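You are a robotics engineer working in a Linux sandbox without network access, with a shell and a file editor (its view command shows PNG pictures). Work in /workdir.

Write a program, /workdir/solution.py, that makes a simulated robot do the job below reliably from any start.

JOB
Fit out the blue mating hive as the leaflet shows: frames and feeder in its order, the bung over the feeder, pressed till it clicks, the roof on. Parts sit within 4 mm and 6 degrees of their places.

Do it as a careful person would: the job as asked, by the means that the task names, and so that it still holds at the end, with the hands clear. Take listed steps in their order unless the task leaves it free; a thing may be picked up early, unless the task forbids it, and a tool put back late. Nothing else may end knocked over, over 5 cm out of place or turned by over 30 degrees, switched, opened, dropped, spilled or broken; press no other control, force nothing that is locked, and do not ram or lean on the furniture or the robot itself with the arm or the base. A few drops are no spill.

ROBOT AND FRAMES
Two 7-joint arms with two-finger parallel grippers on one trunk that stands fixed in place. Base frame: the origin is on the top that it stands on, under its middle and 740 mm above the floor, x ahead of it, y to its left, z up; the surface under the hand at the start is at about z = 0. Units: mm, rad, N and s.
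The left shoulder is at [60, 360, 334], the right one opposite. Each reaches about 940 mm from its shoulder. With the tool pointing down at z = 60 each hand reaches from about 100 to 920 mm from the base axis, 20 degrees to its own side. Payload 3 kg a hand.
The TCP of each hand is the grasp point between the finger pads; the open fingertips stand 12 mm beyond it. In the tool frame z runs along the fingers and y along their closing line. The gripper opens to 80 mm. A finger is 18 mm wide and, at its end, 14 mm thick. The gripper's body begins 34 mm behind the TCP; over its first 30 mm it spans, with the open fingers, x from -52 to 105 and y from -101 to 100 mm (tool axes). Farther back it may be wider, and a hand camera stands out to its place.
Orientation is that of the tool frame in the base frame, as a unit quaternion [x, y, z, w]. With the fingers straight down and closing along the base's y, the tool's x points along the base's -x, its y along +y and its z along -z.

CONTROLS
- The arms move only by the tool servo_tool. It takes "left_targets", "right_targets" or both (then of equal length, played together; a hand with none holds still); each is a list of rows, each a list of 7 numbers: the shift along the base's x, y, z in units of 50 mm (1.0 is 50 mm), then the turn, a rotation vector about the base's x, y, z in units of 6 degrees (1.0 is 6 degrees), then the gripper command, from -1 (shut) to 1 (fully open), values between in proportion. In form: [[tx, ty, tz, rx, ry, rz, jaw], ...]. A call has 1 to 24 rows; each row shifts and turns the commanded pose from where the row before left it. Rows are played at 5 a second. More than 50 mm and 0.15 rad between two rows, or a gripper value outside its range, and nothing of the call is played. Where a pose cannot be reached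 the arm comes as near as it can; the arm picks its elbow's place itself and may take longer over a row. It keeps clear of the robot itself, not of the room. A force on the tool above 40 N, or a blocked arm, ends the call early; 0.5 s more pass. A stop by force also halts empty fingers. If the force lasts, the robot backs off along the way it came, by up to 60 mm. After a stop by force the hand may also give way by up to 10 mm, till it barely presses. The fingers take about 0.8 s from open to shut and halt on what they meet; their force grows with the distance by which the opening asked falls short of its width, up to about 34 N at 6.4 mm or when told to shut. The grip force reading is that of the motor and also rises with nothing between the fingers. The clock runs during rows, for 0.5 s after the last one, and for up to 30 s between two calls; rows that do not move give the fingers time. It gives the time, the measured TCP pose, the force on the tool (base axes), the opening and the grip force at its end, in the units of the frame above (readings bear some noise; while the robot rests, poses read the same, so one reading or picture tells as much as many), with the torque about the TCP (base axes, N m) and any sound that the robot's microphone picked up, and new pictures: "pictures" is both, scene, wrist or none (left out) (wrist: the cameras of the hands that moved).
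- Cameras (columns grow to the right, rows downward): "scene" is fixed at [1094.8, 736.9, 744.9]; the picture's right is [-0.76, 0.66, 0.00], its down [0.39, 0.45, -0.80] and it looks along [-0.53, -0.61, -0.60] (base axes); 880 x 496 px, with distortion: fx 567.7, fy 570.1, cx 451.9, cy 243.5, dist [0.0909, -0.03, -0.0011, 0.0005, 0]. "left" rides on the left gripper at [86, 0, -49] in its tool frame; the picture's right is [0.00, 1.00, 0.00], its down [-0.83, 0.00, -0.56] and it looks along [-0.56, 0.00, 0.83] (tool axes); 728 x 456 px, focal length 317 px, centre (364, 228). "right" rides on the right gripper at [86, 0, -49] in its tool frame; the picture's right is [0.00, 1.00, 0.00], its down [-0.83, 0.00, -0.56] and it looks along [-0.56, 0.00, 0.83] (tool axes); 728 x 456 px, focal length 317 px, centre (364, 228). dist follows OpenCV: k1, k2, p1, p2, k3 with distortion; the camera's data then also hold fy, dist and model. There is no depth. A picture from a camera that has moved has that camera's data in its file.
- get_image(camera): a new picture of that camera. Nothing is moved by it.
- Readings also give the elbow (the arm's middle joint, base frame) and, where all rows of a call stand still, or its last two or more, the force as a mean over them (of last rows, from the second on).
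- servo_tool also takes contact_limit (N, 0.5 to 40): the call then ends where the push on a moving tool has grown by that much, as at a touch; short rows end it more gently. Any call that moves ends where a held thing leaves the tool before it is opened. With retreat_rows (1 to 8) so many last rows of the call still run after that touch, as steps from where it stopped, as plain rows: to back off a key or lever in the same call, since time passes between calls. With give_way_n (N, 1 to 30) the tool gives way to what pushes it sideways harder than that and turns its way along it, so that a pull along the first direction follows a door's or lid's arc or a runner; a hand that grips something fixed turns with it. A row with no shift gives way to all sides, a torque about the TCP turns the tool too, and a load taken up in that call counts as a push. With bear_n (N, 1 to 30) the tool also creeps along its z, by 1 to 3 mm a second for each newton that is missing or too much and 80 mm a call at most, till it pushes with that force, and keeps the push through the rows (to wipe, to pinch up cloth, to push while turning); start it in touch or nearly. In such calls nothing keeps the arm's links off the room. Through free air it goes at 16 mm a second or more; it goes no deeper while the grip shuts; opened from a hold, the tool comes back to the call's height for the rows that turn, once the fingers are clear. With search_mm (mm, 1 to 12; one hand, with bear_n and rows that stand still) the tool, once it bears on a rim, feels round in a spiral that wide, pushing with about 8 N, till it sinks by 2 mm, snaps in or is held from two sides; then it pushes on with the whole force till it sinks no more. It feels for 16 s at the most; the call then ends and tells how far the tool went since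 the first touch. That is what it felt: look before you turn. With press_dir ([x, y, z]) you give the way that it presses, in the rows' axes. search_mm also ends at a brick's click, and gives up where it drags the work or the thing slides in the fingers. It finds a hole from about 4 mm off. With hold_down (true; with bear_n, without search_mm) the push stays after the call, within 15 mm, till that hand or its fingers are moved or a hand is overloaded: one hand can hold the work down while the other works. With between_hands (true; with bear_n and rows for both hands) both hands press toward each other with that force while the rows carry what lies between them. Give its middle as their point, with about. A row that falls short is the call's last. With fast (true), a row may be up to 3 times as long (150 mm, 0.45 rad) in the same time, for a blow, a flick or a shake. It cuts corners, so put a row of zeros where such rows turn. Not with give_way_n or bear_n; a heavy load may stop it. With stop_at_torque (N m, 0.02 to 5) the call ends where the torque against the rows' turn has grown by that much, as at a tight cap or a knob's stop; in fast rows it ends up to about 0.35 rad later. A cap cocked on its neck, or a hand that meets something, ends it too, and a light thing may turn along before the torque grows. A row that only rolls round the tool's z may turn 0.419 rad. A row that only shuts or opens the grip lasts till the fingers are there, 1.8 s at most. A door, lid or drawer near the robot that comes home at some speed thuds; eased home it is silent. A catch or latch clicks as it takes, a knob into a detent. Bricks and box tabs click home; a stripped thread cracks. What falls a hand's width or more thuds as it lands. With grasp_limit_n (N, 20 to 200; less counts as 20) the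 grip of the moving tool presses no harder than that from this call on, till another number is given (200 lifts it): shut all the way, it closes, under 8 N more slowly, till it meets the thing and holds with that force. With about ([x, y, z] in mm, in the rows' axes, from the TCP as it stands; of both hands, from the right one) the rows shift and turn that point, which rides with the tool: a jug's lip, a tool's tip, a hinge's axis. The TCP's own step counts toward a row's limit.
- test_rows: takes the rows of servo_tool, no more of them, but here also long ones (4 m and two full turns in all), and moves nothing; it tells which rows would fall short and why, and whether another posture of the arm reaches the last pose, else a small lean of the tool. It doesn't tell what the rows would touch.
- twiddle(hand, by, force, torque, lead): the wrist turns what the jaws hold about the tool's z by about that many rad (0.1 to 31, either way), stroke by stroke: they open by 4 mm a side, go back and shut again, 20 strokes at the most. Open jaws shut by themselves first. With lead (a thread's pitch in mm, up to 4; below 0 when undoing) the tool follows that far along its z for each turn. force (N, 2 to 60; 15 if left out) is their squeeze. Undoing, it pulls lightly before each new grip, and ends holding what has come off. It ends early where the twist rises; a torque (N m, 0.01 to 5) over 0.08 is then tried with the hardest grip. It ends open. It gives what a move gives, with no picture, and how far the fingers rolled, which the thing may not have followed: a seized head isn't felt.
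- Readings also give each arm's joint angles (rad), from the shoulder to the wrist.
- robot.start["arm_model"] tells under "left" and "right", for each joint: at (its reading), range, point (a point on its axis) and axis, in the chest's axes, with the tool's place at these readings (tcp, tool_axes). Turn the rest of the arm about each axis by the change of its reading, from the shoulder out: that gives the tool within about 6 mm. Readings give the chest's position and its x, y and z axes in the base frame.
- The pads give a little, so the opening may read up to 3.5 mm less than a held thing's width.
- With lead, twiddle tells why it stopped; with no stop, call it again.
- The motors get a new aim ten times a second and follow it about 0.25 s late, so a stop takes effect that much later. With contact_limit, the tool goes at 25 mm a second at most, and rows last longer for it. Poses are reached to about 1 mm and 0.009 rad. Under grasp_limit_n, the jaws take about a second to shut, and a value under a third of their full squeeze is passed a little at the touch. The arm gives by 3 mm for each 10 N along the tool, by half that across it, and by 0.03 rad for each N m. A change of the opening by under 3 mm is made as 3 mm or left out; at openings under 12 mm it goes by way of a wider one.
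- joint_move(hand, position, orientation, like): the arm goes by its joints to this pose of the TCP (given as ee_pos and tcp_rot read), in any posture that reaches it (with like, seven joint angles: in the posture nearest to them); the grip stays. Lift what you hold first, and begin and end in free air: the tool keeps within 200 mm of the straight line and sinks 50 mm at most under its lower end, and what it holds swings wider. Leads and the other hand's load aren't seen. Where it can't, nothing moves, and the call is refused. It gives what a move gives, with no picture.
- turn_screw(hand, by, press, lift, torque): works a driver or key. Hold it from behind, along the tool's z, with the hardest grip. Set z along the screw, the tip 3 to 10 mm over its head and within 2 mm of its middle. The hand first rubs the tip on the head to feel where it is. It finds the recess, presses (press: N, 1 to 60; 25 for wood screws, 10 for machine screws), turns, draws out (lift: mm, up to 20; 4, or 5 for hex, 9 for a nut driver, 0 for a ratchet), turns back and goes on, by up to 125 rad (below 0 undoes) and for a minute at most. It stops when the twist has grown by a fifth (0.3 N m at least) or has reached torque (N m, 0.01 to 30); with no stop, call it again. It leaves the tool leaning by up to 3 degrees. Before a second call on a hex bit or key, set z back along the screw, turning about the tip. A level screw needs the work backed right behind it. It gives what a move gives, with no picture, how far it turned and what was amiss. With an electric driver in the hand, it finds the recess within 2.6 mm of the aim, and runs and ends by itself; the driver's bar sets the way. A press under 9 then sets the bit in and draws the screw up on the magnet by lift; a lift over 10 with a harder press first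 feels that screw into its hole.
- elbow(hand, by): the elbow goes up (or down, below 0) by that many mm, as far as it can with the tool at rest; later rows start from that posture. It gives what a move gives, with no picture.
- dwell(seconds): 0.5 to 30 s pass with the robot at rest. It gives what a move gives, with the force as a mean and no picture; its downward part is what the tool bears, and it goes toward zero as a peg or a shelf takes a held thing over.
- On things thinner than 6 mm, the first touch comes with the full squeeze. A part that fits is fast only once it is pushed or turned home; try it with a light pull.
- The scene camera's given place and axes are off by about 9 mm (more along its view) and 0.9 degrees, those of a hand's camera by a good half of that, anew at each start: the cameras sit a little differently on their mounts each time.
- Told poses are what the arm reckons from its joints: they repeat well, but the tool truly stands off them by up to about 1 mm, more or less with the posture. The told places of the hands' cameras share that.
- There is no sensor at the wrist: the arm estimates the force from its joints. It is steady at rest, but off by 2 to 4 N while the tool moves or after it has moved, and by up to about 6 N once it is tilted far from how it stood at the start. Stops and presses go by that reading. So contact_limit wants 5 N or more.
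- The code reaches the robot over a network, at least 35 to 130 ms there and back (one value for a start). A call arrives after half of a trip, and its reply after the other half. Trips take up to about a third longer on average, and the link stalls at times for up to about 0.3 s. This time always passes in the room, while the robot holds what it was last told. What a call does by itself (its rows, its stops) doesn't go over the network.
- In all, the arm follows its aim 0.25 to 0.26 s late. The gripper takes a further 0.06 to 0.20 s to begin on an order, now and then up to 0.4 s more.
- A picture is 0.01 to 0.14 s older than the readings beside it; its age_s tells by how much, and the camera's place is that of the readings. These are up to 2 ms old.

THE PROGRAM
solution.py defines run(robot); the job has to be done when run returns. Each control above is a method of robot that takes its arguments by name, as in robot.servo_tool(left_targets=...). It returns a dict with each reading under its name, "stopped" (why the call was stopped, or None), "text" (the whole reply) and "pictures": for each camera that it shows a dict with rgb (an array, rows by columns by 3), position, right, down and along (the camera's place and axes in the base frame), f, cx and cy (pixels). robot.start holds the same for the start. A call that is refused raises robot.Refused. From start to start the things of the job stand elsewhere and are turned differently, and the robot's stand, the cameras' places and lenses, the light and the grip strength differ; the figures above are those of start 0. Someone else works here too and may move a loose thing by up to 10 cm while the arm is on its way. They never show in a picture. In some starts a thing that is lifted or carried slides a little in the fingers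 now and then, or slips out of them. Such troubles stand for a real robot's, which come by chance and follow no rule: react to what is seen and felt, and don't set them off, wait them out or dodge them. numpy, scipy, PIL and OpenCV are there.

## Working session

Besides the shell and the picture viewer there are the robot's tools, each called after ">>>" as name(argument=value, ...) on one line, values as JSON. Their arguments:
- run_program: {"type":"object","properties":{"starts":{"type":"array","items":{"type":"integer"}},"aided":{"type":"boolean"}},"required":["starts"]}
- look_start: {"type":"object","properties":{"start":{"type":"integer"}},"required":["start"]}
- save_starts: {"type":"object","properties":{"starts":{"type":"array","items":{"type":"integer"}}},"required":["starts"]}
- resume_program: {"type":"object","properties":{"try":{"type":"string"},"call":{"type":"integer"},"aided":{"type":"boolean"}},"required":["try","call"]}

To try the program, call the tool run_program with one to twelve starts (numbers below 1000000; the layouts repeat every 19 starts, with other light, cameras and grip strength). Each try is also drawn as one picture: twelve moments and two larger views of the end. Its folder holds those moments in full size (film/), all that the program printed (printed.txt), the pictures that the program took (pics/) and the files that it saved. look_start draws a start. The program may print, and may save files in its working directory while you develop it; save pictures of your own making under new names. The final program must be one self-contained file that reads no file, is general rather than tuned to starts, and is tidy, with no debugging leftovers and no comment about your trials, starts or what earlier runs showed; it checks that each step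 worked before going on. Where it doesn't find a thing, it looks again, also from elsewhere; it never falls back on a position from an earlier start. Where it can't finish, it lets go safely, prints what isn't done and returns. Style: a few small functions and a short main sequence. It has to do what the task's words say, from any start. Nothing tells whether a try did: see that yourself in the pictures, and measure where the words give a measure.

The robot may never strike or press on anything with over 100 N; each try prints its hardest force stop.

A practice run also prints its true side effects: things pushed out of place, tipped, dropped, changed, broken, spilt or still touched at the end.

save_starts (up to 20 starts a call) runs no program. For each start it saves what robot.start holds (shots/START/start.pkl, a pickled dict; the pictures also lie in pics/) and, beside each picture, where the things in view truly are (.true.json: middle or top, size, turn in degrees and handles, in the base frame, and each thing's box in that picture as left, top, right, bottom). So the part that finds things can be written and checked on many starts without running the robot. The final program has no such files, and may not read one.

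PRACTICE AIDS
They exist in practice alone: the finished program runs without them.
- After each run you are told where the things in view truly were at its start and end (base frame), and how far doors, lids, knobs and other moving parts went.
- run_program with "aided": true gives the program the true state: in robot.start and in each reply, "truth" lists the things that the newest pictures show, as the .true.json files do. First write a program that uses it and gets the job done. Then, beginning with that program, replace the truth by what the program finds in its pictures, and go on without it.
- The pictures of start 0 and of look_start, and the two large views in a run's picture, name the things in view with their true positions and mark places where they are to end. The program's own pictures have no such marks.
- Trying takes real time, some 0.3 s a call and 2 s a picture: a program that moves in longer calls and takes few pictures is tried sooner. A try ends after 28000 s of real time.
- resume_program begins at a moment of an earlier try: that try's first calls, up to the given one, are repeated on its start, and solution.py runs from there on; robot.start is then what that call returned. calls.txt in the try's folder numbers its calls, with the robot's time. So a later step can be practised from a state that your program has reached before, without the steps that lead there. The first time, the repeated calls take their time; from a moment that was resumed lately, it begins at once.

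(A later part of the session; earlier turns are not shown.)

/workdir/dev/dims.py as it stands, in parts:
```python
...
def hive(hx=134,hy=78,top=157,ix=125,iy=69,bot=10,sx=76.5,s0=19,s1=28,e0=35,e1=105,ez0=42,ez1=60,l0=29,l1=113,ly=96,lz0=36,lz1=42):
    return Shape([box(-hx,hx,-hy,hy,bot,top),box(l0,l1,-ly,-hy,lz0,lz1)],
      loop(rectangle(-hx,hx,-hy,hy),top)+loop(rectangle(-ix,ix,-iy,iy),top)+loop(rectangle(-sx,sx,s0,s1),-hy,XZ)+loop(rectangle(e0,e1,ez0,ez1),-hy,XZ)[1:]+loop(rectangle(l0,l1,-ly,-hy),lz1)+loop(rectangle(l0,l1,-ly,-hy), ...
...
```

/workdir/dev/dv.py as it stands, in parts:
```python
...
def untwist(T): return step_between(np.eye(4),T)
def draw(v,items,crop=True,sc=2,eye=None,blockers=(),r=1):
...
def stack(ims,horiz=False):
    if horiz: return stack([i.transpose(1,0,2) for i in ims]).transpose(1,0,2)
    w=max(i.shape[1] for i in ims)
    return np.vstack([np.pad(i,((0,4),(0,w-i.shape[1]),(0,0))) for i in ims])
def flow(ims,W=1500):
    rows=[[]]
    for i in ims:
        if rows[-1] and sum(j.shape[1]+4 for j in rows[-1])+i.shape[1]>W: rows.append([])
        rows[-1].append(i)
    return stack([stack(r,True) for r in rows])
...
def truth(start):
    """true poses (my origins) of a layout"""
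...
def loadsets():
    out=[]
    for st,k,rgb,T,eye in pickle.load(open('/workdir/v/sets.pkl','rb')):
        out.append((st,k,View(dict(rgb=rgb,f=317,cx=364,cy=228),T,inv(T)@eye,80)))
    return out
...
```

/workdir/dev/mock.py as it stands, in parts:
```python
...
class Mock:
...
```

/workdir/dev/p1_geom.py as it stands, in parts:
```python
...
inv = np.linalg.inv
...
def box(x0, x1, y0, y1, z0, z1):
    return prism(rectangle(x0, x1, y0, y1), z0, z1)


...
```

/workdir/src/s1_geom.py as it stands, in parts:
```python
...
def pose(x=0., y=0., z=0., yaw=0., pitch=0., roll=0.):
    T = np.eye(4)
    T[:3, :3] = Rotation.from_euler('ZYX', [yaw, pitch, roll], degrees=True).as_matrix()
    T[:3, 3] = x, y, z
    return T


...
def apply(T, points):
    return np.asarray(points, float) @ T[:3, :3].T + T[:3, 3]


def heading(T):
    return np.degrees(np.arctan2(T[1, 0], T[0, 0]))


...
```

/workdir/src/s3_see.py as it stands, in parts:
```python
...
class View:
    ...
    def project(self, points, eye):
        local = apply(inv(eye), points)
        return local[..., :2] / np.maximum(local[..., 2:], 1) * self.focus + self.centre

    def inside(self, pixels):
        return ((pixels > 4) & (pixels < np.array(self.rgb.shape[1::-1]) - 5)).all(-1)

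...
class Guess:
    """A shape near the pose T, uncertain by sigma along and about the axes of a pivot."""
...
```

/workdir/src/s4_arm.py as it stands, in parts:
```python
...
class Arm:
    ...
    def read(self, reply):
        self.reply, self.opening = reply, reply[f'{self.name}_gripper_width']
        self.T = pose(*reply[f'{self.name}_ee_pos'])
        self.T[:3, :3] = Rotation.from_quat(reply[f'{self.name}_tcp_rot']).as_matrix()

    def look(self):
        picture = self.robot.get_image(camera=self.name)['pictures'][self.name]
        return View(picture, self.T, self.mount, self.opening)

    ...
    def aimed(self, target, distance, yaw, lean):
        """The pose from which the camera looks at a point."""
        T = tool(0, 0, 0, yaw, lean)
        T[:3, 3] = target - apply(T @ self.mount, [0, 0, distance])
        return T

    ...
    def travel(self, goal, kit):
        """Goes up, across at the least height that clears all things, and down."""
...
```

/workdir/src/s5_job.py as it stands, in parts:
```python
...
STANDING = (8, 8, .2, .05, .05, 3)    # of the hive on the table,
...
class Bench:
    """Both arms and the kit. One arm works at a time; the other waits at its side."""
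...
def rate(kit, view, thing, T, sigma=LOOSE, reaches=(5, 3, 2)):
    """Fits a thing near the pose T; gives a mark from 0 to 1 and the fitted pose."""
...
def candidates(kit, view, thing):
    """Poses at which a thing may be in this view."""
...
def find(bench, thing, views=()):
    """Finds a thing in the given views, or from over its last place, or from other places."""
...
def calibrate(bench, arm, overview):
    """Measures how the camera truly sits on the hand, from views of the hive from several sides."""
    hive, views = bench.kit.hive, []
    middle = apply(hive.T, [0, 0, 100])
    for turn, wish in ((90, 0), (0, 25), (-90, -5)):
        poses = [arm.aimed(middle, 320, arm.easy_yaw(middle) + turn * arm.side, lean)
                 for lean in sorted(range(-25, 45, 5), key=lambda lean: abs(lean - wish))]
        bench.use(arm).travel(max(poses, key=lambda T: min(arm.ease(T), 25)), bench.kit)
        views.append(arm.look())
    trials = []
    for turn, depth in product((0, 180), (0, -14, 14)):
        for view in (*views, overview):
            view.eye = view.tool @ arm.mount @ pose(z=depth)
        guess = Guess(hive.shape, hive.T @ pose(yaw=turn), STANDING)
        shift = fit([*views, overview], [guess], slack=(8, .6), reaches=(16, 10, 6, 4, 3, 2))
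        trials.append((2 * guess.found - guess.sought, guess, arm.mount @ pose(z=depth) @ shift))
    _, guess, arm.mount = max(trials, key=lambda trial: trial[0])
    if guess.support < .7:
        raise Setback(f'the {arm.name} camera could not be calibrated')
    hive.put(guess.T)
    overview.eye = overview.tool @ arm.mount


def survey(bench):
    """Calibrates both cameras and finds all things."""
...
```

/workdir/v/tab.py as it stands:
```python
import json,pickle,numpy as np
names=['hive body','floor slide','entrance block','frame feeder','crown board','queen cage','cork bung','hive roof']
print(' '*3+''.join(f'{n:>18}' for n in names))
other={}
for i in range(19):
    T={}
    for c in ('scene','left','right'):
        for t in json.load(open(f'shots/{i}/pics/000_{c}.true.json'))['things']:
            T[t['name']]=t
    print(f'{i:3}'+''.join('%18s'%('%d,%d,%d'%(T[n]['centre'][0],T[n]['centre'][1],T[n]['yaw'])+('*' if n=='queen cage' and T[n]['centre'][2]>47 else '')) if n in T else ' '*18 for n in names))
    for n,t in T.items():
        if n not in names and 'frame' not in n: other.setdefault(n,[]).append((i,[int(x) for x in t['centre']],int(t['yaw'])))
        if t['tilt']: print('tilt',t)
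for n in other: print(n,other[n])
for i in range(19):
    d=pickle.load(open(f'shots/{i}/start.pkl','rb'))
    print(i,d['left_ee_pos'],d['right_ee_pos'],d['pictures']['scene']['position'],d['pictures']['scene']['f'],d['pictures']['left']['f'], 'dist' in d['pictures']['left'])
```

```bash
cd /workdir && cat dev/mock.py dev/dv.py; ls; ls runs 2>/dev/null; ls shots
```

```text
# kinematic mock of the robot, for logic checks only
exec(open('/workdir/dev/dv.py').read())
cv2.setNumThreads(1)
BLUE,WOOD,DARK,WHITE=(110,145,165),(195,135,70),(25,22,20),(235,222,195)
def model(n):
    if n=='hive':
        S=[(b,BLUE) for b in [box(-134,134,-78,-69.3,12,157),box(-134,134,69.3,78,12,157),box(-134,-124.8,-78,78,12,157),box(124.8,134,-78,78,12,157)]]
        S+=[(b,(85,115,130)) for b in [box(-133,133,-77.9,-58,12,138),box(-133,133,58,77.9,12,138),box(-133,-118,-77,77,12,149),box(118,133,-77,77,12,149)]]
        S+=[(box(x+9.5,x+26.5 if x<90 else 120,*sorted((58.1*e,69*e)),130,149),(100,130,150)) for x in range(-126,91,36) for e in (-1,1)]
        return S+[(box(-130,130,-70,70,12.5,20),(90,80,70)),(box(-76.2,76.2,-78.05,-77,20.2,29.5),DARK),(box(34.6,105.8,-78.05,-77,44,61.6),DARK),(box(28.4,112,-95.5,-78,38,44),WOOD)]
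    if n=='slide': return [(b,WHITE) for b in [prism(tongue(75.5,130,3.4,8),0,7.2),box(-40,40,-5,0,0,13),box(-6,6,-46,-5,0,21.5)]]
    if n=='block': return [(b,(180,62,44)) for b in [prism(tongue(34.7,19,2,3),0,16),box(-39,39,-4,0,7,20),box(-6,6,-30,-4,0,18)]]
    if n in('yellow','brown','green'):
        c=dict(yellow=(235,195,80),brown=(90,56,38),green=(75,130,60))[n]; t=12 if n=='green' else 8
        return [(box(-9,9,-67,67,-10,0),c),(box(-t,t,-53,53,-94,-10),tuple(.6*np.array(c)))]
    if n=='crown': return [(box(-124,124,-68.5,68.5,0,8),WOOD),(box(11.3,25.8,-34,34,8,28),(170,112,58)),(box(-42.8,-29.2,-17.2,17.2,7,8.05),DARK),(prism(circle(90,12.7),7,8.05),DARK)]
    if n=='cage': return [(b,(225,105,35)) for b in [box(-6.5,6.5,-17,17,0,52.5),box(-11,11,-22,22,52.5,55.4),box(-6.2,6.2,-16,16,55.4,72)]]
    if n=='bung': return [(prism(circle(0,17),8,21.5),(85,52,33)),(prism(circle(0,12.5),0,8),(85,52,33))]
    if n=='stand': return [(box(-35,35,-24,24,0,66),(180,112,55)),(box(-120,40,-28,28,0,20),(150,95,48)),(box(-17.5,17.5,-7,7,65,66.05),DARK)]
    if n=='roof': return [(prism([(-92,22),(92,22),(92,24),(0,57),(-92,24)],-146,146,YZ),(135,118,92)),(box(-60,60,-7.7,7.7,54,78),WOOD),(box(-140,140,-86,86,0,22),BLUE)]
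    if n=='rack': return [(box(-142,102,55,71,-116,-10),(160,100,50)),(box(-142,102,-71,-55,-116,-10),(160,100,50))]
    if n=='mat': return [(box(-140,140,-80,80,0,10),(85,82,62))]
    if n=='finger': return [(box(-9,9,0,14,-3,12),(30,28,26)),(prism([(0,-3),(14,-3),(29,-30),(4,-30)],-11,11,YZ),(170,160,150))]
class Obj:
    def __init__(s,n,T):
        s.n,s.T,s.host=n,T,None; s.solids=[(b.reshape(-1,3),np.unique(ConvexHull(b.reshape(-1,3)).equations.round(6),axis=0),np.array(c,np.float32)) for b,c in model(n)]
    def depth(s,P):
        L=apply(inv(s.T),P).T; return max(-(p[:,:3]@L+p[:,3:]).max(0).min() for _,p,_ in s.solids)
U,Vv=np.meshgrid((np.arange(728)-363.5)/317,(np.arange(456)-227.5)/317); RAY=np.dstack([U,Vv,np.ones_like(U)]).astype(np.float32)
def render(objs,eye,rng):
    d=RAY@eye[2,:3].astype(np.float32); Z=np.where(d<-1e-3,-eye[2,3]/np.minimum(d,-1e-3),1e5).astype(np.float32); im=np.empty((456,728,3),np.float32); im[:]=(170,122,68)
    for o in objs:
        E=inv(o.T)@eye
        for c,p,col in o.solids:
            q=apply(inv(E),c)
            if (q[:,2]<5).all(): continue
            if (q[:,2]<5).any(): a,b=np.array([0,0]),np.array([728,456])
            else:
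                px=q[:,:2]/q[:,2:]*317+(363.5,227.5); a=np.maximum(px.min(0)-1,0).astype(int); b=np.minimum(px.max(0)+2,(728,456)).astype(int)
            if (b<=a).any(): continue
            sl=np.s_[a[1]:b[1],a[0]:b[0]]; R=RAY[sl]; n=(p[:,:3]@E[:3,:3]).astype(np.float32); off=(p[:,:3]@E[:3,3]+p[:,3]).astype(np.float32)
            ent=np.zeros(R.shape[:2],np.float32); lv=np.full(R.shape[:2],1e9,np.float32); face=np.zeros(R.shape[:2],np.int8)
            for k in range(len(p)):
                s=R[0,:,0]*n[k,0]+(R[:,0,1]*n[k,1]+n[k,2]+1e-9)[:,None]; t=-off[k]/s
                m=(s<0)&(t>ent); ent[m]=t[m]; face[m]=k; lv=np.where(s>0,np.minimum(lv,t),lv)
            m=(ent<lv)&(ent<Z[sl])&(ent>1); N=p[:,:3]@o.T[:3,:3].T; sh=(.68+.32*N@[.25,.35,.9]).astype(np.float32)
            Z[sl][m]=ent[m]; im[sl][m]=col*sh[face[m]][:,None]
    return (cv2.GaussianBlur(im,(0,0),.8)+rng.normal(0,1.5,im.shape).astype(np.float32)).clip(0,255).astype(np.uint8)
HANDLE=dict(hive=((0,68,135),20),slide=((0,-30,12),12),block=((0,-19,10),12),yellow=((0,0,-4),18),brown=((0,0,-4),18),green=((0,0,-4),18),crown=((18.5,0,20),14.5),cage=((0,0,65),12.4),bung=((0,0,16),34),roof=((0,0,68),15.5))
class Mock:
    class Refused(Exception): pass
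    def __init__(s,start,hook=None):
        s.rng=np.random.default_rng(start); d=pickle.load(open(f'/workdir/shots/{start%19}/start.pkl','rb')); s.t=0; s.calls=0; s.pics=0; s.hook=hook; s.notes=[]
        s.objs=[Obj(n,T) for n,T in truth(start)]; s.by={o.n:o for o in s.objs}
        s.objs+=[Obj('rack',s.by['green'].T.copy()),Obj('mat',pose(595,s.by['slide'].T[1,3]+90,0,90))]; s.fing=[Obj('finger',np.eye(4)) for _ in range(2)]
        s.A={}
        for h,side in (('left',1),('right',-1)):
            s.A[h]=dict(side=side,cmd=tool(*d[h+'_ee_pos']),T=tool(*d[h+'_ee_pos']),w=80.,load=None,yaw=0.,mount=CAMERA@twist(s.rng.normal(0,1,6)*[3,3,8,.35,.35,.35]))
        s.start=s.reply(None); s.start['pictures']={h:s.picture(h,False) for h in s.A}
    def note(s,*a):
        t=' '.join(map(str,a))
        if not s.notes or s.notes[-1]!=t: s.notes.append(t); print('   MOCK t=%.0f'%s.t,t)
    def picture(s,h,draw=True):
        a=s.A[h]; E=a['T']@CAMERA
        for f,turn in zip(s.fing,(0,180)): f.T=a['T']@pose(yaw=turn)@pose(y=a['w']/2)
        s.last=render(s.objs+s.fing,a['T']@a['mount'],s.rng) if draw else None
        return dict(rgb=s.last,position=E[:3,3],right=E[:3,0],down=E[:3,1],along=E[:3,2],f=317.,cx=364.,cy=228.)
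    def get_image(s,camera): s.t+=.1; s.pics+=1; return dict(pictures={camera:s.picture(camera)})
    def reply(s,stopped,text=''):
        r=dict(stopped=stopped,text=text,time_s=s.t)
        for h,a in s.A.items():
            b=np.degrees(np.arctan2(a['T'][1,3]-360*a['side'],a['T'][0,3]-60))
            r.update({h+'_ee_pos':a['T'][:3,3].round(1),h+'_tcp_rot':Rotation.from_matrix(a['T'][:3,:3]).as_quat().round(3),h+'_gripper_width':a['w']-(.5 if a['load'] else 0),h+'_force':[0,0,0],h+'_ft_torque':[0,0,0],h+'_grip_force':0,h+'_joint angles':[0]*6+[a['side']*np.radians(a['yaw']-b)]})
        return r
    def moveobj(s,o,T):
        D=T@inv(o.T); o.T=T
        for q in s.objs:
            if q.host is o: s.moveobj(q,D@q.T)
    def seats(s,o):
        H,C=s.by['hive'],s.by['crown']
        if o.n in('yellow','brown','green'): return H,[pose(x,0,148,y) for x in range(-90,91,36) for y in (0,180)]
        return dict(slide=(H,[pose(0,-78,21.3)]),block=(H,[pose(70.2,-78,44.8)]),crown=(H,[pose(z=149)]),cage=(C,[pose(-36,0,-44.5,y) for y in (0,180)]),bung=(C,[pose(90)]),roof=(H,[pose(z=139,yaw=y) for y in (0,180)]),hive=(H,[]))[o.n]
    def release(s,o):
        H,S=s.seats(o)
        for seat in S:
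            e=untwist(inv(H.T@seat)@o.T)
            if norm(e[:3])<13 and (norm(e[3:])<6 or o.n=='bung'):
                s.note('seat',o.n,seat[0,3],e.round(1)); o.host=H; o.T=H.T@seat@pose(y=min(0,e[1]) if o.n in('slide','block') else 0); return
        z=FLOOR[o.n] if o.n not in('yellow','brown','green','bung','cage') else o.T[2,3]
        if o.n=='block' and s.by['crown'].depth(apply(o.T,[[0,0,0]])*[1,1,0]+[0,0,14])>0: z=18
        s.note('down',o.n,o.T[:3,3].round(0),round(heading(o.T)),'drop %.1f'%(o.T[2,3]-z)); s.moveobj(o,pose(*o.T[:2,3],z,heading(o.T)))
    def servo_tool(s,left_targets=None,right_targets=None,fast=False,contact_limit=None,bear_n=None,search_mm=None,**kw):
        h='left' if left_targets else 'right'; a=s.A[h]; rows=left_targets or right_targets; s.calls+=1; s.t+=.6; assert len(rows)<=24; json.dumps(rows); stopped=None
        for r in rows:
            r=np.array(r); k=3 if fast else 1; assert norm(r[:3])<=k and norm(r[3:6])*6<=8.59*k and abs(r[6])<=1,r
            T=a['cmd'].copy(); T[:3,3]+=r[:3]*50; T[:3,:3]=twist(np.r_[0,0,0,r[3:6]*6])[:3,:3]@T[:3,:3]; a['cmd']=T
            s.t+=max(.2,norm(r[:3])*2 if contact_limit else 0); old=a['T']
            if norm(r[:6])>1e-6: a['T']=T@twist(s.rng.normal(0,1,6)*[.15,.15,.15,.05,.05,.05])
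            a['yaw']+=wrap(tool_angles(T)[0]-a['yaw']); sh=np.array([60,360*a['side'],334]); rel=a['side']*(a['yaw']-np.degrees(np.arctan2(T[1,3]-sh[1],T[0,3]-60)))
            x,y,z=apply(inv(T),sh); span=np.hypot(np.hypot(x,y)-88,z+207)
            if not -207<rel<117: s.note('!!wrist',h,round(rel,-1))
            if not 180<span<715: s.note('!!reach',h,round(span,-1))
            if norm(T[:3,3]-s.A['left' if h=='right' else 'right']['T'][:3,3])<330: s.note('!!arms near')
            if a['load']:
                o=a['load']; s.moveobj(o,a['T']@a['grip']); P=apply(o.T,SH[o.n].points); H,S=s.seats(o)
                for q in s.objs:
                    if q is not o and q.host is not o and q.depth(P)>2.5 and not any(norm(apply(inv(H.T@seat),o.T[:3,3])[[0,2] if o.n in('slide','block') else [0,1]])<3 for seat in S) and not(q.n=='stand' and o.n=='cage'): s.note('!!load hits',o.n,q.n)
            w=(r[6]+1)*40
            if abs(w-a['w'])>.5 and (w>a['w'] or not a['load']):
                if norm(r[:6])<1e-6: s.t+=.5
                if a['load']: o=a['load']; a['load']=None; s.release(o)
                elif w<a['w']:
                    for o in s.objs:
                        if o.n in HANDLE:
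                            c,wd=HANDLE[o.n]; p=apply(inv(a['T'])@o.T,c)
                            if abs(p[0])<15 and abs(p[1])<(a['w']-wd)/2+.1 and -6<p[2]<14 and w<wd:
                                G=inv(a['T'])@o.T; ax=G[:3,1 if o.n in('hive','roof') else 0]; ax=ax*np.sign(ax[1])
                                F=pose(*p)@(twist(np.r_[0,0,0,np.degrees(np.cross(ax,[0,1,0]))]) if o.n!='bung' else np.eye(4))@pose(*-p)
                                a['grip']=pose(y=-p[1])@F@G; a['load']=o; o.host=None; w=wd; s.note('grip',h,o.n,p.round(1),tool_angles(T).round(0)); break
                a['w']=w
            P=apply(a['T'],np.vstack([HAND.points,finger_points(a['w'])]))
            if P[:,2].min()<3: s.note('!!table')
            for q in s.objs:
                if q is not a['load'] and (dq:=q.depth(P))>0:
                    if q.n in('slide','block') and q.host and a['w']<1:
                        while q.depth(P)>0 and apply(inv(q.host.T),q.T[:3,3])[1]<-78: q.T=q.T@pose(y=.2)
                    elif dq>.7: s.note('!!hand hits',q.n)
            if s.hook and (stopped:=s.hook(s,a)): break
        return s.reply(stopped,'a click' if bear_n and bear_n>20 else '')
    def dwell(s,seconds): s.t+=seconds; return s.reply(None)
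if __name__=='__main__':
    for st in map(int,sys.argv[1:]):
        print('== start',st); m=Mock(st); t=time.time(); run(m)
        print('END',st,'sim %.0f calls %d pics %d real %.0f'%(m.t,m.calls,m.pics,time.time()-t),'seated',sum(o.host is not None for o in m.objs),'warn',sum('!!' in n for n in m.notes)); cv2.imwrite('/workdir/v/mock.png',m.last[...,::-1])
# dev helpers on top of the solution's source parts
import sys,json,glob,pickle,time,os
for _f in sorted(glob.glob('/workdir/src/s[1-9]*.py')): exec(compile(open(_f).read(),_f,'exec'))
np.set_printoptions(suppress=True,linewidth=200,precision=2)
def loadpic(f):
    j=json.load(open(f[:-4]+'.json')); j['rgb']=cv2.imread(f)[...,::-1]; return j
CAMERA=pose(86,0,-49,90,0,-34.3)
def mkview(j,mount=np.eye(4),opening=80):
    told=pose(*j['position']); told[:3,:3]=Rotation.from_matrix(np.array([j['right'],j['down'],j['along']]).T).as_matrix()
    return View(j,told@inv(CAMERA),CAMERA@mount,opening)
def loadviews(run,mounts=None,opening=80,first=False):
    V={}
    for f in sorted(glob.glob(f'{run}/pics/*.png')):
        n,h=f.split('/')[-1][:-4].split('_')
        if h=='scene' or (n=='000' and not first): continue
        v=mkview(loadpic(f),mounts[h] if mounts else np.eye(4),opening); v.hand=h; V[int(n),h[0]]=v
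    return V
def mounts0():
    cal=pickle.load(open('/workdir/runs/003_start0/cal.pkl','rb'))
    return {h:twist(np.r_[x[:3],np.degrees(x[3:6])]) for h,x in cal.items()}
def untwist(T): return step_between(np.eye(4),T)
def draw(v,items,crop=True,sc=2,eye=None,blockers=(),r=1):
    eye=v.eye if eye is None else eye
    im=cv2.resize((255*(v.rgb[...,::-1]/255)**.7).astype(np.uint8),None,fx=sc,fy=sc,interpolation=cv2.INTER_CUBIC); A=[np.zeros((0,2))]
    for k,(sh,T) in enumerate(items):
        i,px,n,o=visible_edges(v,eye,sh,T,[*items[:k],*items[k+1:],*blockers]); A.append(px)
        for p in px: cv2.circle(im,tuple(((p+.5)*sc*16-8).astype(int)),int(16*r),[(255,255,0),(255,0,255),(0,255,0)][k%3],-1,cv2.LINE_AA,4)
    A=np.vstack(A)
    if crop and len(A):
        a=np.maximum(A.min(0)-12,0)*sc; b=(A.max(0)+12)*sc; im=im[int(a[1]):int(b[1]),int(a[0]):int(b[0])]
    return im
def stack(ims,horiz=False):
    if horiz: return stack([i.transpose(1,0,2) for i in ims]).transpose(1,0,2)
    w=max(i.shape[1] for i in ims)
    return np.vstack([np.pad(i,((0,4),(0,w-i.shape[1]),(0,0))) for i in ims])
def flow(ims,W=1500):
    rows=[[]]
    for i in ims:
        if rows[-1] and sum(j.shape[1]+4 for j in rows[-1])+i.shape[1]>W: rows.append([])
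        rows[-1].append(i)
    return stack([stack(r,True) for r in rows])
def ortho(v,T,ex,ey,o,xr,yr,sc,grid=10,eye=None):
    X,Y=np.meshgrid(np.arange(xr[0],xr[1],1/sc),np.arange(yr[1],yr[0],-1/sc))
    uv=v.project(apply(T,np.array(o)+X[...,None]*np.array(ex)+Y[...,None]*np.array(ey)),v.eye if eye is None else eye).astype(np.float32)
    im=cv2.remap(np.ascontiguousarray(v.rgb[...,::-1]),uv[...,0],uv[...,1],cv2.INTER_CUBIC).clip(0,255)
    im=(255*(im/255.)**.7).astype(np.uint8); g=im.copy()
    for x in range(int(np.ceil(xr[0]/grid))*grid,int(xr[1]),grid):
        c=int(round((x-xr[0])*sc)); cv2.line(g,(c,0),(c,im.shape[0]),(0,255,255),1)
        if sc*grid>35 or x%(2*grid)==0:
            for q in (im,g): cv2.putText(q,str(x),(c+1,10),0,.35,(0,255,0),1)
    for y in range(int(np.ceil(yr[0]/grid))*grid,int(yr[1]),grid):
        c=int(round((yr[1]-y)*sc)); cv2.line(g,(0,c),(im.shape[1],c),(0,255,255),1)
        for q in (im,g): cv2.putText(q,str(y),(0,c-1),0,.35,(0,255,0),1)
    return cv2.addWeighted(im,.72,g,.28,0)
EX,EY,EZ=np.eye(3)
def truth(start):
    """true poses (my origins) of a layout"""
    T={}
    for c in ('scene','left','right'):
        for t in json.load(open(f'/workdir/shots/{start%19}/pics/000_{c}.true.json'))['things']:
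            T[t['name'],tuple(t['centre'])]=t
    out=[]
    for (n,c),t in T.items():
        P=pose(c[0],c[1],t['foot_top_z'][0],t['yaw'])
        if n=='hive body': out.append(('hive',P@pose(y=9)))
        elif n=='floor slide': out.append(('slide',P@pose(y=-42)))
        elif n=='entrance block': out.append(('block',pose(c[0],c[1],10,t['yaw'])@pose(y=5)))
        elif 'frame' in n: out.append(({'y':'yellow','b':'brown','f':'green'}[n[0]],raised(P,94)))
        elif n=='crown board': out.append(('crown',P))
        elif n=='queen cage': out.append(('cage',P))
        elif n=='cork bung': out+=[('bung',P),('stand',pose(c[0],c[1],0,t['yaw']-90)@pose(90))]
        elif n=='hive roof': out.append(('roof',pose(c[0],c[1],10,t['yaw'])))
    return out
SH=dict(hive=hive_shape(),slide=SLIDE,block=BLOCK,yellow=frame_shape('yellow',16),brown=frame_shape('brown',16),green=frame_shape('green',24),crown=crown_shape(),cage=CAGE,bung=BUNG,stand=STAND,roof=roof_shape())
def loadsets():
    out=[]
    for st,k,rgb,T,eye in pickle.load(open('/workdir/v/sets.pkl','rb')):
        out.append((st,k,View(dict(rgb=rgb,f=317,cx=364,cy=228),T,inv(T)@eye,80)))
    return out
TURN=dict(hive=180,slide=360,block=360,yellow=180,brown=180,green=180,crown=360,cage=180,bung=1,stand=180,roof=180)
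FLOOR=dict(hive=0,slide=10,block=10,yellow=116,brown=116,green=116,crown=10,cage=11,bung=21,stand=0,roof=10)
dev
pics
runs
shots
solution.py
src
start0
v
002_start5
003_start0
004_start0
005_start10
005_start13
005_start15
005_start2
005_start5
005_start9
006_start8
0
1
10
11
12
13
14
15
16
17
18
2
3
4
5
6
7
8
9
```

View /workdir/start0/pics/000_scene.png

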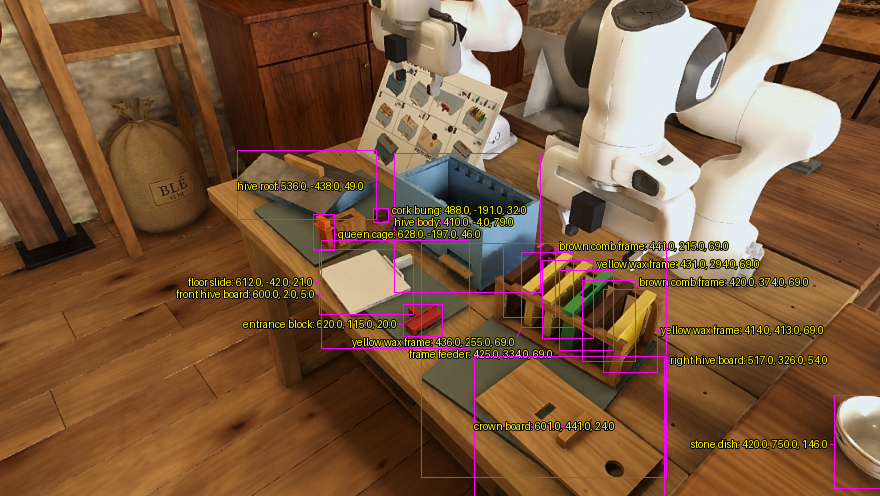

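```bash
cd /workdir && export OMP_NUM_THREADS=1 && python3 v/tab.py; timeout 200 python3 dev/mock.py 1 2>&1 | head -60
```

```text
            hive body       floor slide    entrance block      frame feeder       crown board        queen cage         cork bung         hive roof
  0         410,-4,90       612,-42,-97         620,115,1        425,334,98        601,441,90     628,-197,-175       488,-191,90      536,-438,-76
  1        392,190,92        591,166,-6        610,308,84        391,553,87        570,524,87       632,-1,-128        473,-29,96      571,-252,139
  2        416,-93,90        612,-145,2         612,-1,92        393,247,92        602,291,98       649,-331,85       486,-342,96       494,-543,94
  3        401,215,90      598,139,-175        602,287,90       392,541,108       569,578,108        621,-26,69       458,-45,101     527,-187,-169
  4        383,235,88       639,157,107        605,312,92        390,541,91       546,569,-87      598,-153,-56        439,-51,94       444,-260,94
  5       307,277,179       580,168,-10      647,302,-157        401,544,90        603,520,96       568,-49,93*        478,-54,93     526,-203,-177
  6        412,247,88         608,133,2       629,294,-12        394,589,95        575,585,95       579,-30,95*        489,-37,95      596,-260,128
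  7        389,218,91        619,130,96      671,277,-124       417,533,101       598,547,101      638,-107,-90        487,-61,80      519,-253,-24
  8        371,250,92        572,193,-3        651,331,83        353,632,84        530,592,84         604,15,36         451,-5,92      487,-213,122
  9        397,239,86      597,101,-176       645,265,160        419,551,89        598,528,89       613,-69,-14       434,-76,100     557,-217,-172
 10        396,236,88         613,128,3        610,272,93        413,558,91        593,542,91        627,-17,17        457,-31,93      594,-216,-85
tilt {'name': 'hive roof', 'centre': [594.0, -216.0, 47.0], 'size': [292.0, 184.0, 78.0], 'yaw': -85.0, 'tilt': 3, 'foot_top_z': [0.0, 95.0], 'box': [0, 79, 255, 225]}
 11         404,12,91         615,-55,1         617,89,91        402,378,75        571,313,75      644,-215,-75       473,-242,91      474,-453,-78
 12        404,231,89         600,156,0        605,300,90        444,544,90        624,523,90       662,17,-134         496,-2,88       567,-197,94
 13        389,241,89        588,121,-5        605,264,85        314,651,70      514,592,-114        641,-28,16        458,-54,90       546,-259,82
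 14        395,238,91         610,171,7        598,314,97       394,560,100       575,571,100         643,21,85         480,11,88     507,-225,-109
 15       320,279,-18        588,171,-1         675,328,7        384,581,94        544,636,94       651,-33,175        499,-45,87      525,-257,-61
tilt {'name': 'entrance block', 'centre': [675.0, 328.0, 19.0], 'size': [78.0, 49.0, 20.0], 'yaw': 7.0, 'tilt': 16, 'foot_top_z': [-2.0, 41.0], 'box': [584, 182, 645, 232]}
 16        397,-12,93        593,-41,-4        609,102,86        388,362,97        591,372,89      583,-245,84*       493,-235,84      517,-391,174
 17        393,-21,93         614,-56,2         614,88,92        403,395,84        603,400,78     641,-244,-159       477,-261,91     521,-411,-179
 18       331,277,169       616,138,-83      556,279,-107       405,574,101       585,590,101       549,-37,92*        459,-40,92      564,-202,176
right hive board [(0, [517, 326, 54], 98), (1, [480, 529, 54], 87), (2, [484, 230, 54], 92), (3, [483, 550, 54], 108), (4, [480, 522, 54], 91), (5, [491, 523, 54], 90), (6, [486, 577, 54], 95), (7, [509, 530, 54], 101), (8, [440, 602, 54], 84), (9, [508, 529, 54], 89), (10, [503, 540, 54], 91), (11, [484, 336, 54], 75), (13, [391, 601, 54], 70), (14, [486, 556, 54], 100), (15, [476, 568, 54], 94), (16, [479, 354, 54], 97), (17, [490, 366, 54], 84), (18, [497, 572, 54], 101)]
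front hive board [(0, [600, 2, 5], 90), (1, [595, 211, 5], 84), (2, [611, -99, 5], 92), (3, [597, 189, 5], 90), (4, [604, 214, 5], 92), (5, [588, 213, 5], 80), (7, [599, 193, 5], 85), (8, [575, 239, 5], 87), (9, [598, 168, 5], 91), (10, [610, 174, 5], 93), (11, [614, -9, 5], 91), (12, [600, 202, 5], 90), (13, [591, 167, 5], 85), (15, [588, 217, 5], 89), (16, [596, 5, 5], 86), (17, [612, -10, 5], 92), (18, [593, 178, 5], 91)]
stone dish [(0, [420, 750, 146], 166), (11, [420, 750, 146], 166), (16, [420, 750, 146], 166), (17, [420, 750, 146], 166)]
left hive board [(1, [524, -132, 33], 96), (2, [536, -445, 33], 96), (3, [519, -143, 33], 101), (4, [486, -156, 33], 94), (5, [523, -159, 33], 93), (6, [537, -142, 33], 95), (7, [508, -174, 33], 80), (8, [495, -112, 33], 92), (9, [492, -176, 33], 100), (10, [503, -137, 33], 93), (12, [532, -111, 33], 88), (13, [498, -162, 33], 90), (14, [517, -98, 33], 88), (15, [533, -155, 33], 87), (18, [504, -147, 33], 92)]
hive leaflet [(6, [219, -68, 133], 88), (12, [215, -85, 133], 89), (14, [219, -86, 133], 91)]
0 [546.6, 409.8, 316.7] [482.7, -48.8, 385.0] [1094.8  736.9  744.9] 567.7 317.0 False
1 [382.6, 508.8, 409.7] [559.2, 38.7, 324.9] [847.1 931.8 770.5] 549.1 317.0 False
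2 [590.8, 303.6, 390.2] [563.8, -173.8, 373.0] [1175. -791.  754.] 561.7 317.0 False
3 [371.2, 533.0, 377.2] [483.7, 39.8, 371.1] [1177.8 -386.1 1248.5] 616.7 317.0 False
4 [368.8, 561.3, 406.3] [556.1, 66.2, 317.5] [1045.7  284.9 1489.6] 658.0 317.0 False
5 [464.9, 484.7, 308.2] [554.5, 77.3, 333.4] [1490.9  889.7 1423.7] 658.0 317.0 False
6 [434.7, 528.5, 371.4] [482.0, 52.1, 381.7] [1377.6 1009.6  972.9] 658.0 317.0 False
7 [429.9, 551.1, 359.6] [548.9, 109.6, 347.7] [1050.2 -643.6 1222.6] 566.2 317.0 False
8 [422.8, 522.0, 403.7] [628.3, 74.8, 303.8] [1137.9 1149.3 1007. ] 658.0 317.0 False
9 [424.4, 476.0, 392.6] [483.0, 40.7, 382.2] [1106.2  715.3  804. ] 598.3 317.0 False
10 [436.3, 542.8, 411.0] [510.2, 100.9, 387.3] [1143.  -800.2  986. ] 610.8 317.0 False
11 [530.6, 422.6, 343.7] [521.9, -71.0, 329.9] [1009.2 -544.5 1018.8] 464.2 317.0 False
12 [369.4, 562.7, 409.5] [482.6, 47.0, 336.9] [1003.8 -530.3  790.2] 436.2 317.0 False
13 [384.6, 509.9, 405.1] [481.4, 52.7, 405.3] [ 997.2 -599.9 1286.8] 509.6 317.0 False
14 [459.7, 522.8, 393.9] [482.6, 49.5, 407.9] [1129.4 1067.3 1075.2] 658.0 317.0 False
15 [443.7, 503.9, 322.2] [544.7, 12.3, 324.7] [1181.1 -502.7 1269.5] 604.2 317.0 False
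16 [510.4, 412.0, 301.6] [531.3, -76.6, 395.2] [1053.2 -599.6  864.7] 502.7 317.0 False
17 [438.8, 347.6, 324.5] [483.7, -37.4, 388.4] [1091.5 -674.1  776.3] 550.7 317.0 False
18 [361.7, 537.7, 326.7] [561.3, 36.7, 358.6] [ 949.3 1011.8 1224.4] 658.0 317.0 False
/workdir/dev/mock.py:44: RuntimeWarning: divide by zero encountered in divide
  s=R[0,:,0]*n[k,0]+(R[:,0,1]*n[k,1]+n[k,2]+1e-9)[:,None]; t=-off[k]/s
== start 1
   MOCK t=45 grip left block [ 1.8 -0.7  8. ] [-7.  0. -0.]
   MOCK t=50 !!load hits block crown
   MOCK t=51 down block [569. 439.  15.] 90 drop -3.0
   MOCK t=61 grip left slide [ 4.6 -0.8  5.8] [-96.  -0.  -0.]
   MOCK t=70 !!load hits slide mat
   MOCK t=71 down slide [616. 196.   6.] 92 drop -4.5
   MOCK t=81 grip left slide [-3.6 -1.   9.7] [-179.  -20.    0.]
   MOCK t=97 seat slide 0.0 [ 0.1 -4.2 -0.3  0.3  0.1 -0.1]
   MOCK t=113 grip left block [ 1.5 -0.4  7.8] [-0.  0. -0.]
   MOCK t=118 !!load hits block mat
   MOCK t=119 down block [590. 266.   6.] 92 drop -4.2
   MOCK t=127 grip left block [ 1.9 -0.5  8.1] [1. 0. 0.]
   MOCK t=132 !!load hits block mat
   MOCK t=133 down block [590. 266.   6.] 92 drop -4.2
   MOCK t=141 grip left block [ 2.  -0.4  8.1] [1. 0. 0.]
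   MOCK t=145 !!load hits block mat
   MOCK t=146 down block [590. 266.   6.] 92 drop -4.2
   MOCK t=154 grip left block [ 1.8 -0.1  7.9] [1. 0. 0.]
   MOCK t=159 !!load hits block mat
   MOCK t=160 down block [590. 266.   6.] 92 drop -4.1
   MOCK t=168 grip left block [ 1.8 -0.8  8.3] [ 1. -0. -0.]
   MOCK t=172 !!load hits block mat
   MOCK t=173 down block [589. 266.   6.] 92 drop -3.8
Not done: the entrance block is not in its place
END 1 sim 175 calls 84 pics 21 real 12 seated 1 warn 7
```

```bash
cd /workdir && export OMP_NUM_THREADS=1 && sed -i 's/t=-off\[k\]\/s$/s[s==0]=1e-9; t=-off[k]\/s/' dev/mock.py && cat > v/t5.py <<'E'
src=open('/workdir/dev/mock.py').read().split("if __name__")[0]; exec(src)
for st in (1,3,6,0):
    m=Mock(st); b=Bench(m); survey(b)
    for a in b.arms: print(st,a.name,untwist(inv(m.A[a.name]['mount'])@a.mount))
    k=b.kit
    for n,t in (('hive',k.hive),('slide',k.slide),('block',k.block),('green',k.frames[-1]),('crown',k.crown),('cage',k.cage),('bung',k.bung),('roof',k.roof)):
        print('  ',n,untwist(inv(m.by[n].T)@t.T).round(1))
E
python3 v/t5.py
```

```text
1 left [ 1.1   1.71 -3.    0.03 -0.22  0.26]
1 right [-0.69  1.8  -3.14  0.    0.15 -0.24]
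   hive [-0.5  0.2  3.5  0.1  0.1 -0.3]
   slide [ 1.1 -1.4  1.8 -0.3 -0.4 -0.1]
   block [ 5.6 -0.2  0.2 -0.3 -0.2 -0.1]
   green [ 1.1 -2.3  0.6  0.3 -0.  -0.1]
   crown [ 0.1 -2.9  1.2 -0.1  0.1 -0.2]
   cage [  2.1   2.6   1.2  -0.1   0.2 179.7]
   bung [  2.3  -1.3  -0.4   0.3  -1.2 -89. ]
   roof [-0.8 -1.9  2.7 -0.   0.1  0.2]
3 left [ 0.74  2.   -3.11  0.06 -0.13  0.19]
3 right [-0.34  1.67 -3.34 -0.02  0.06 -0.15]
   hive [ 0.1 -0.3  3.7  0.1 -0.2 -0.2]
   slide [-1.2  1.8  1.1  0.3  0.2 -0.1]
   block [-1.  -1.7  0.2  0.4  0.4 -0.4]
   green [ 0.6 -1.8  0.8  0.  -0.  -0.2]
   crown [ 0.9 -3.6 -1.6  0.1 -0.4  0. ]
   cage [-1.9 -1.8  1.2  0.1  0.  -0.3]
   bung [  -1.9    0.3    1.4   -0.    -0.  -100.7]
   roof [  -1.6   -0.6    3.1   -0.2   -0.  -179.8]Traceback (most recent call last):
  File "/workdir/v/t5.py", line 3, in <module>
    m=Mock(st); b=Bench(m); survey(b)
                            ~~~~~~^^^
  File "/workdir/src/s5_job.py", line 119, in survey
    find(bench, thing, views)
    ~~~~^^^^^^^^^^^^^^^^^^^^^
  File "/workdir/src/s5_job.py", line 81, in find
    raise Setback(f'the {thing.name} is not to be seen')
Setback: the stand is not to be seen
```

```bash
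cd /workdir && export OMP_NUM_THREADS=1 && python3 - <<'E'
import re
s=open('src/s5_job.py').read()
s=s.replace("guess = Guess(hive.shape, hive.T @ pose(yaw=turn), STANDING)","guess = Guess(hive.shape, pose(*hive.T[:2, 3], hive.floor, heading(hive.T) + turn), STANDING)")
open('src/s5_job.py','w').write(s)
E
cat > v/t6.py <<'E'
src=open('/workdir/dev/mock.py').read().split("if __name__")[0]; exec(src)
m=Mock(6); b=Bench(m); kit=b.kit
views=[]
for arm, y in zip(b.arms[::-1], (-230, 340)):
    arm.travel(arm.aimed((510, y, 0), 540, 0, 30), kit); views.append(arm.look())
find(b, kit.hive, views)
for arm, view in zip(b.arms[::-1], views): calibrate(b, arm, view)
for a in b.arms: print(a.name,untwist(inv(m.A[a.name]['mount'])@a.mount))
print(untwist(m.by['stand'].T))
for v in views:
    for T in candidates(kit,v,kit.stand):
        mk,T2=rate(kit,v,kit.stand,T); print(round(mk,2),untwist(T2))
print(rate(kit,views[0],kit.stand,m.by['stand'].T)[0])
cv2.imwrite('v/a.png',stack([draw(views[0],[(STAND,m.by['stand'].T)],crop=False,sc=2)]))
E
python3 v/t6.py; cat v/t4.py
```

```text
left [ 0.3   0.02  0.    0.   -0.07  0.01]
right [-0.03  0.02  0.01  0.    0.   -0.05]
[578.66 -29.16   0.     0.     0.     5.  ]
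0.33 [501.95 121.37   0.09   0.08   0.04  91.72]
0.21 [503.18 -53.61   0.2    0.17  -0.01   4.81]
0.2 [611.41 -15.6   -0.1   -0.19  -0.15   0.73]
0.36 [ 581.51  -15.88   -0.16    0.29   -0.28 -179.32]
0.66 [579.63 -27.44  -0.38   0.87  -0.46   5.  ]
0.11 [581.51 548.87   0.06  -0.18  -0.02 178.91]
0.33 [503.04 147.23   0.06  -0.18  -0.13  91.49]
0.19 [568.76 549.65   0.23   0.27   0.05   4.51]
0.32 [570.19  16.41  -0.12   0.04  -0.29   8.52]
0.18 [ 586.02  560.43   -0.06   -0.26   -0.08 -179.18]
0.6633318178544795
exec(open('dev/dv.py').read())
cv2.setNumThreads(1)
print({n:(len(top_probes(s)[0]),len(top_probes(s)[2]),len(s.points)) for n,s in SH.items()})
for st,k,v in loadsets():
    if k[0]!=1: continue
    TT=truth(st); c=v.eye[:3,3]; area=[(200,740),(c[1]-520,c[1]+520)]
    for n in SH:
        t=time.time(); C=search(v,SH[n],FLOOR[n],area,TURN[n],6 if n in('yellow','brown') else 4); t1=time.time()-t; R=[]
        for T in C:
            g=Guess(SH[n],T,(5,5,2,1,1,5)); fit([v],[g],reaches=(4,3,2))
            ok=any(m==n and norm((g.T-U)[:2,3])<7 and (n=='bung' or abs((heading(g.T)-heading(U)+TURN[n]/2)%TURN[n]-TURN[n]/2)<6) for m,U in TT)
            R.append('%s%.2f/%.2f(%d)'%('*' if ok else ' ',g.support,tint(v,SH[n],g.T,()),g.found))
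        vis=[round(v.shows(apply(U,top_probes(SH[n])[0]),v.eye,()).mean(),1) for m,U in TT if m==n]
        if max(vis)>.3: print(st,k[1],n,'vis',*vis,'%.1f %.1f'%(t1,time.time()-t-t1),' '.join(R))
```

View /workdir/v/a.png

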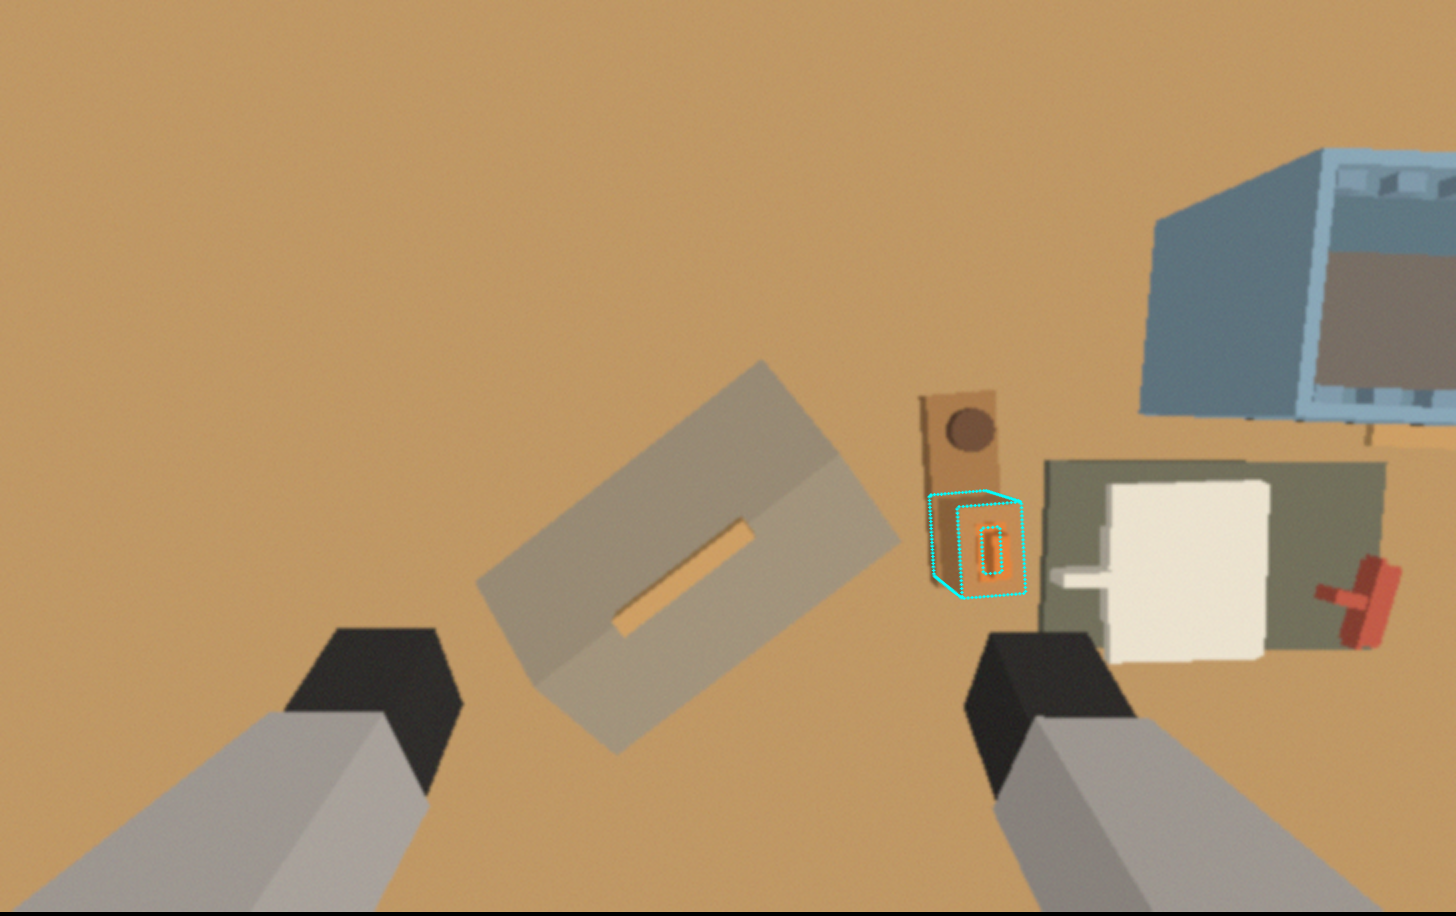

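```bash
cd /workdir && export OMP_NUM_THREADS=1 && cat > v/t7.py <<'E'
exec(open('dev/dv.py').read())
cv2.setNumThreads(1)
ims=[]
for st,k,v in loadsets():
    T=dict(truth(st))['stand']
    P=apply(T,box(-125,45,-35,35,0,90).reshape(-1,3)); px=v.project(P,v.eye)
    if v.inside(px).all() and np.ptp(px,axis=0).max()>75 and len([1 for i in ims if i[0]==st])<2:
        a=(px.min(0)-5).astype(int).clip(0); b=(px.max(0)+5).astype(int); sc=300/np.ptp(px,axis=0).max()
        im=cv2.resize((255*(v.rgb[a[1]:b[1],a[0]:b[0],::-1]/255)**.7).astype(np.uint8),None,fx=sc,fy=sc,interpolation=cv2.INTER_CUBIC); cv2.putText(im,f'{st} {k}',(2,12),0,.45,(255,255,255),1); ims.append((st,im))
cv2.imwrite('v/a.png',flow([i for _,i in ims],1500))
E
python3 v/t7.py
```

```text
(no output)
```

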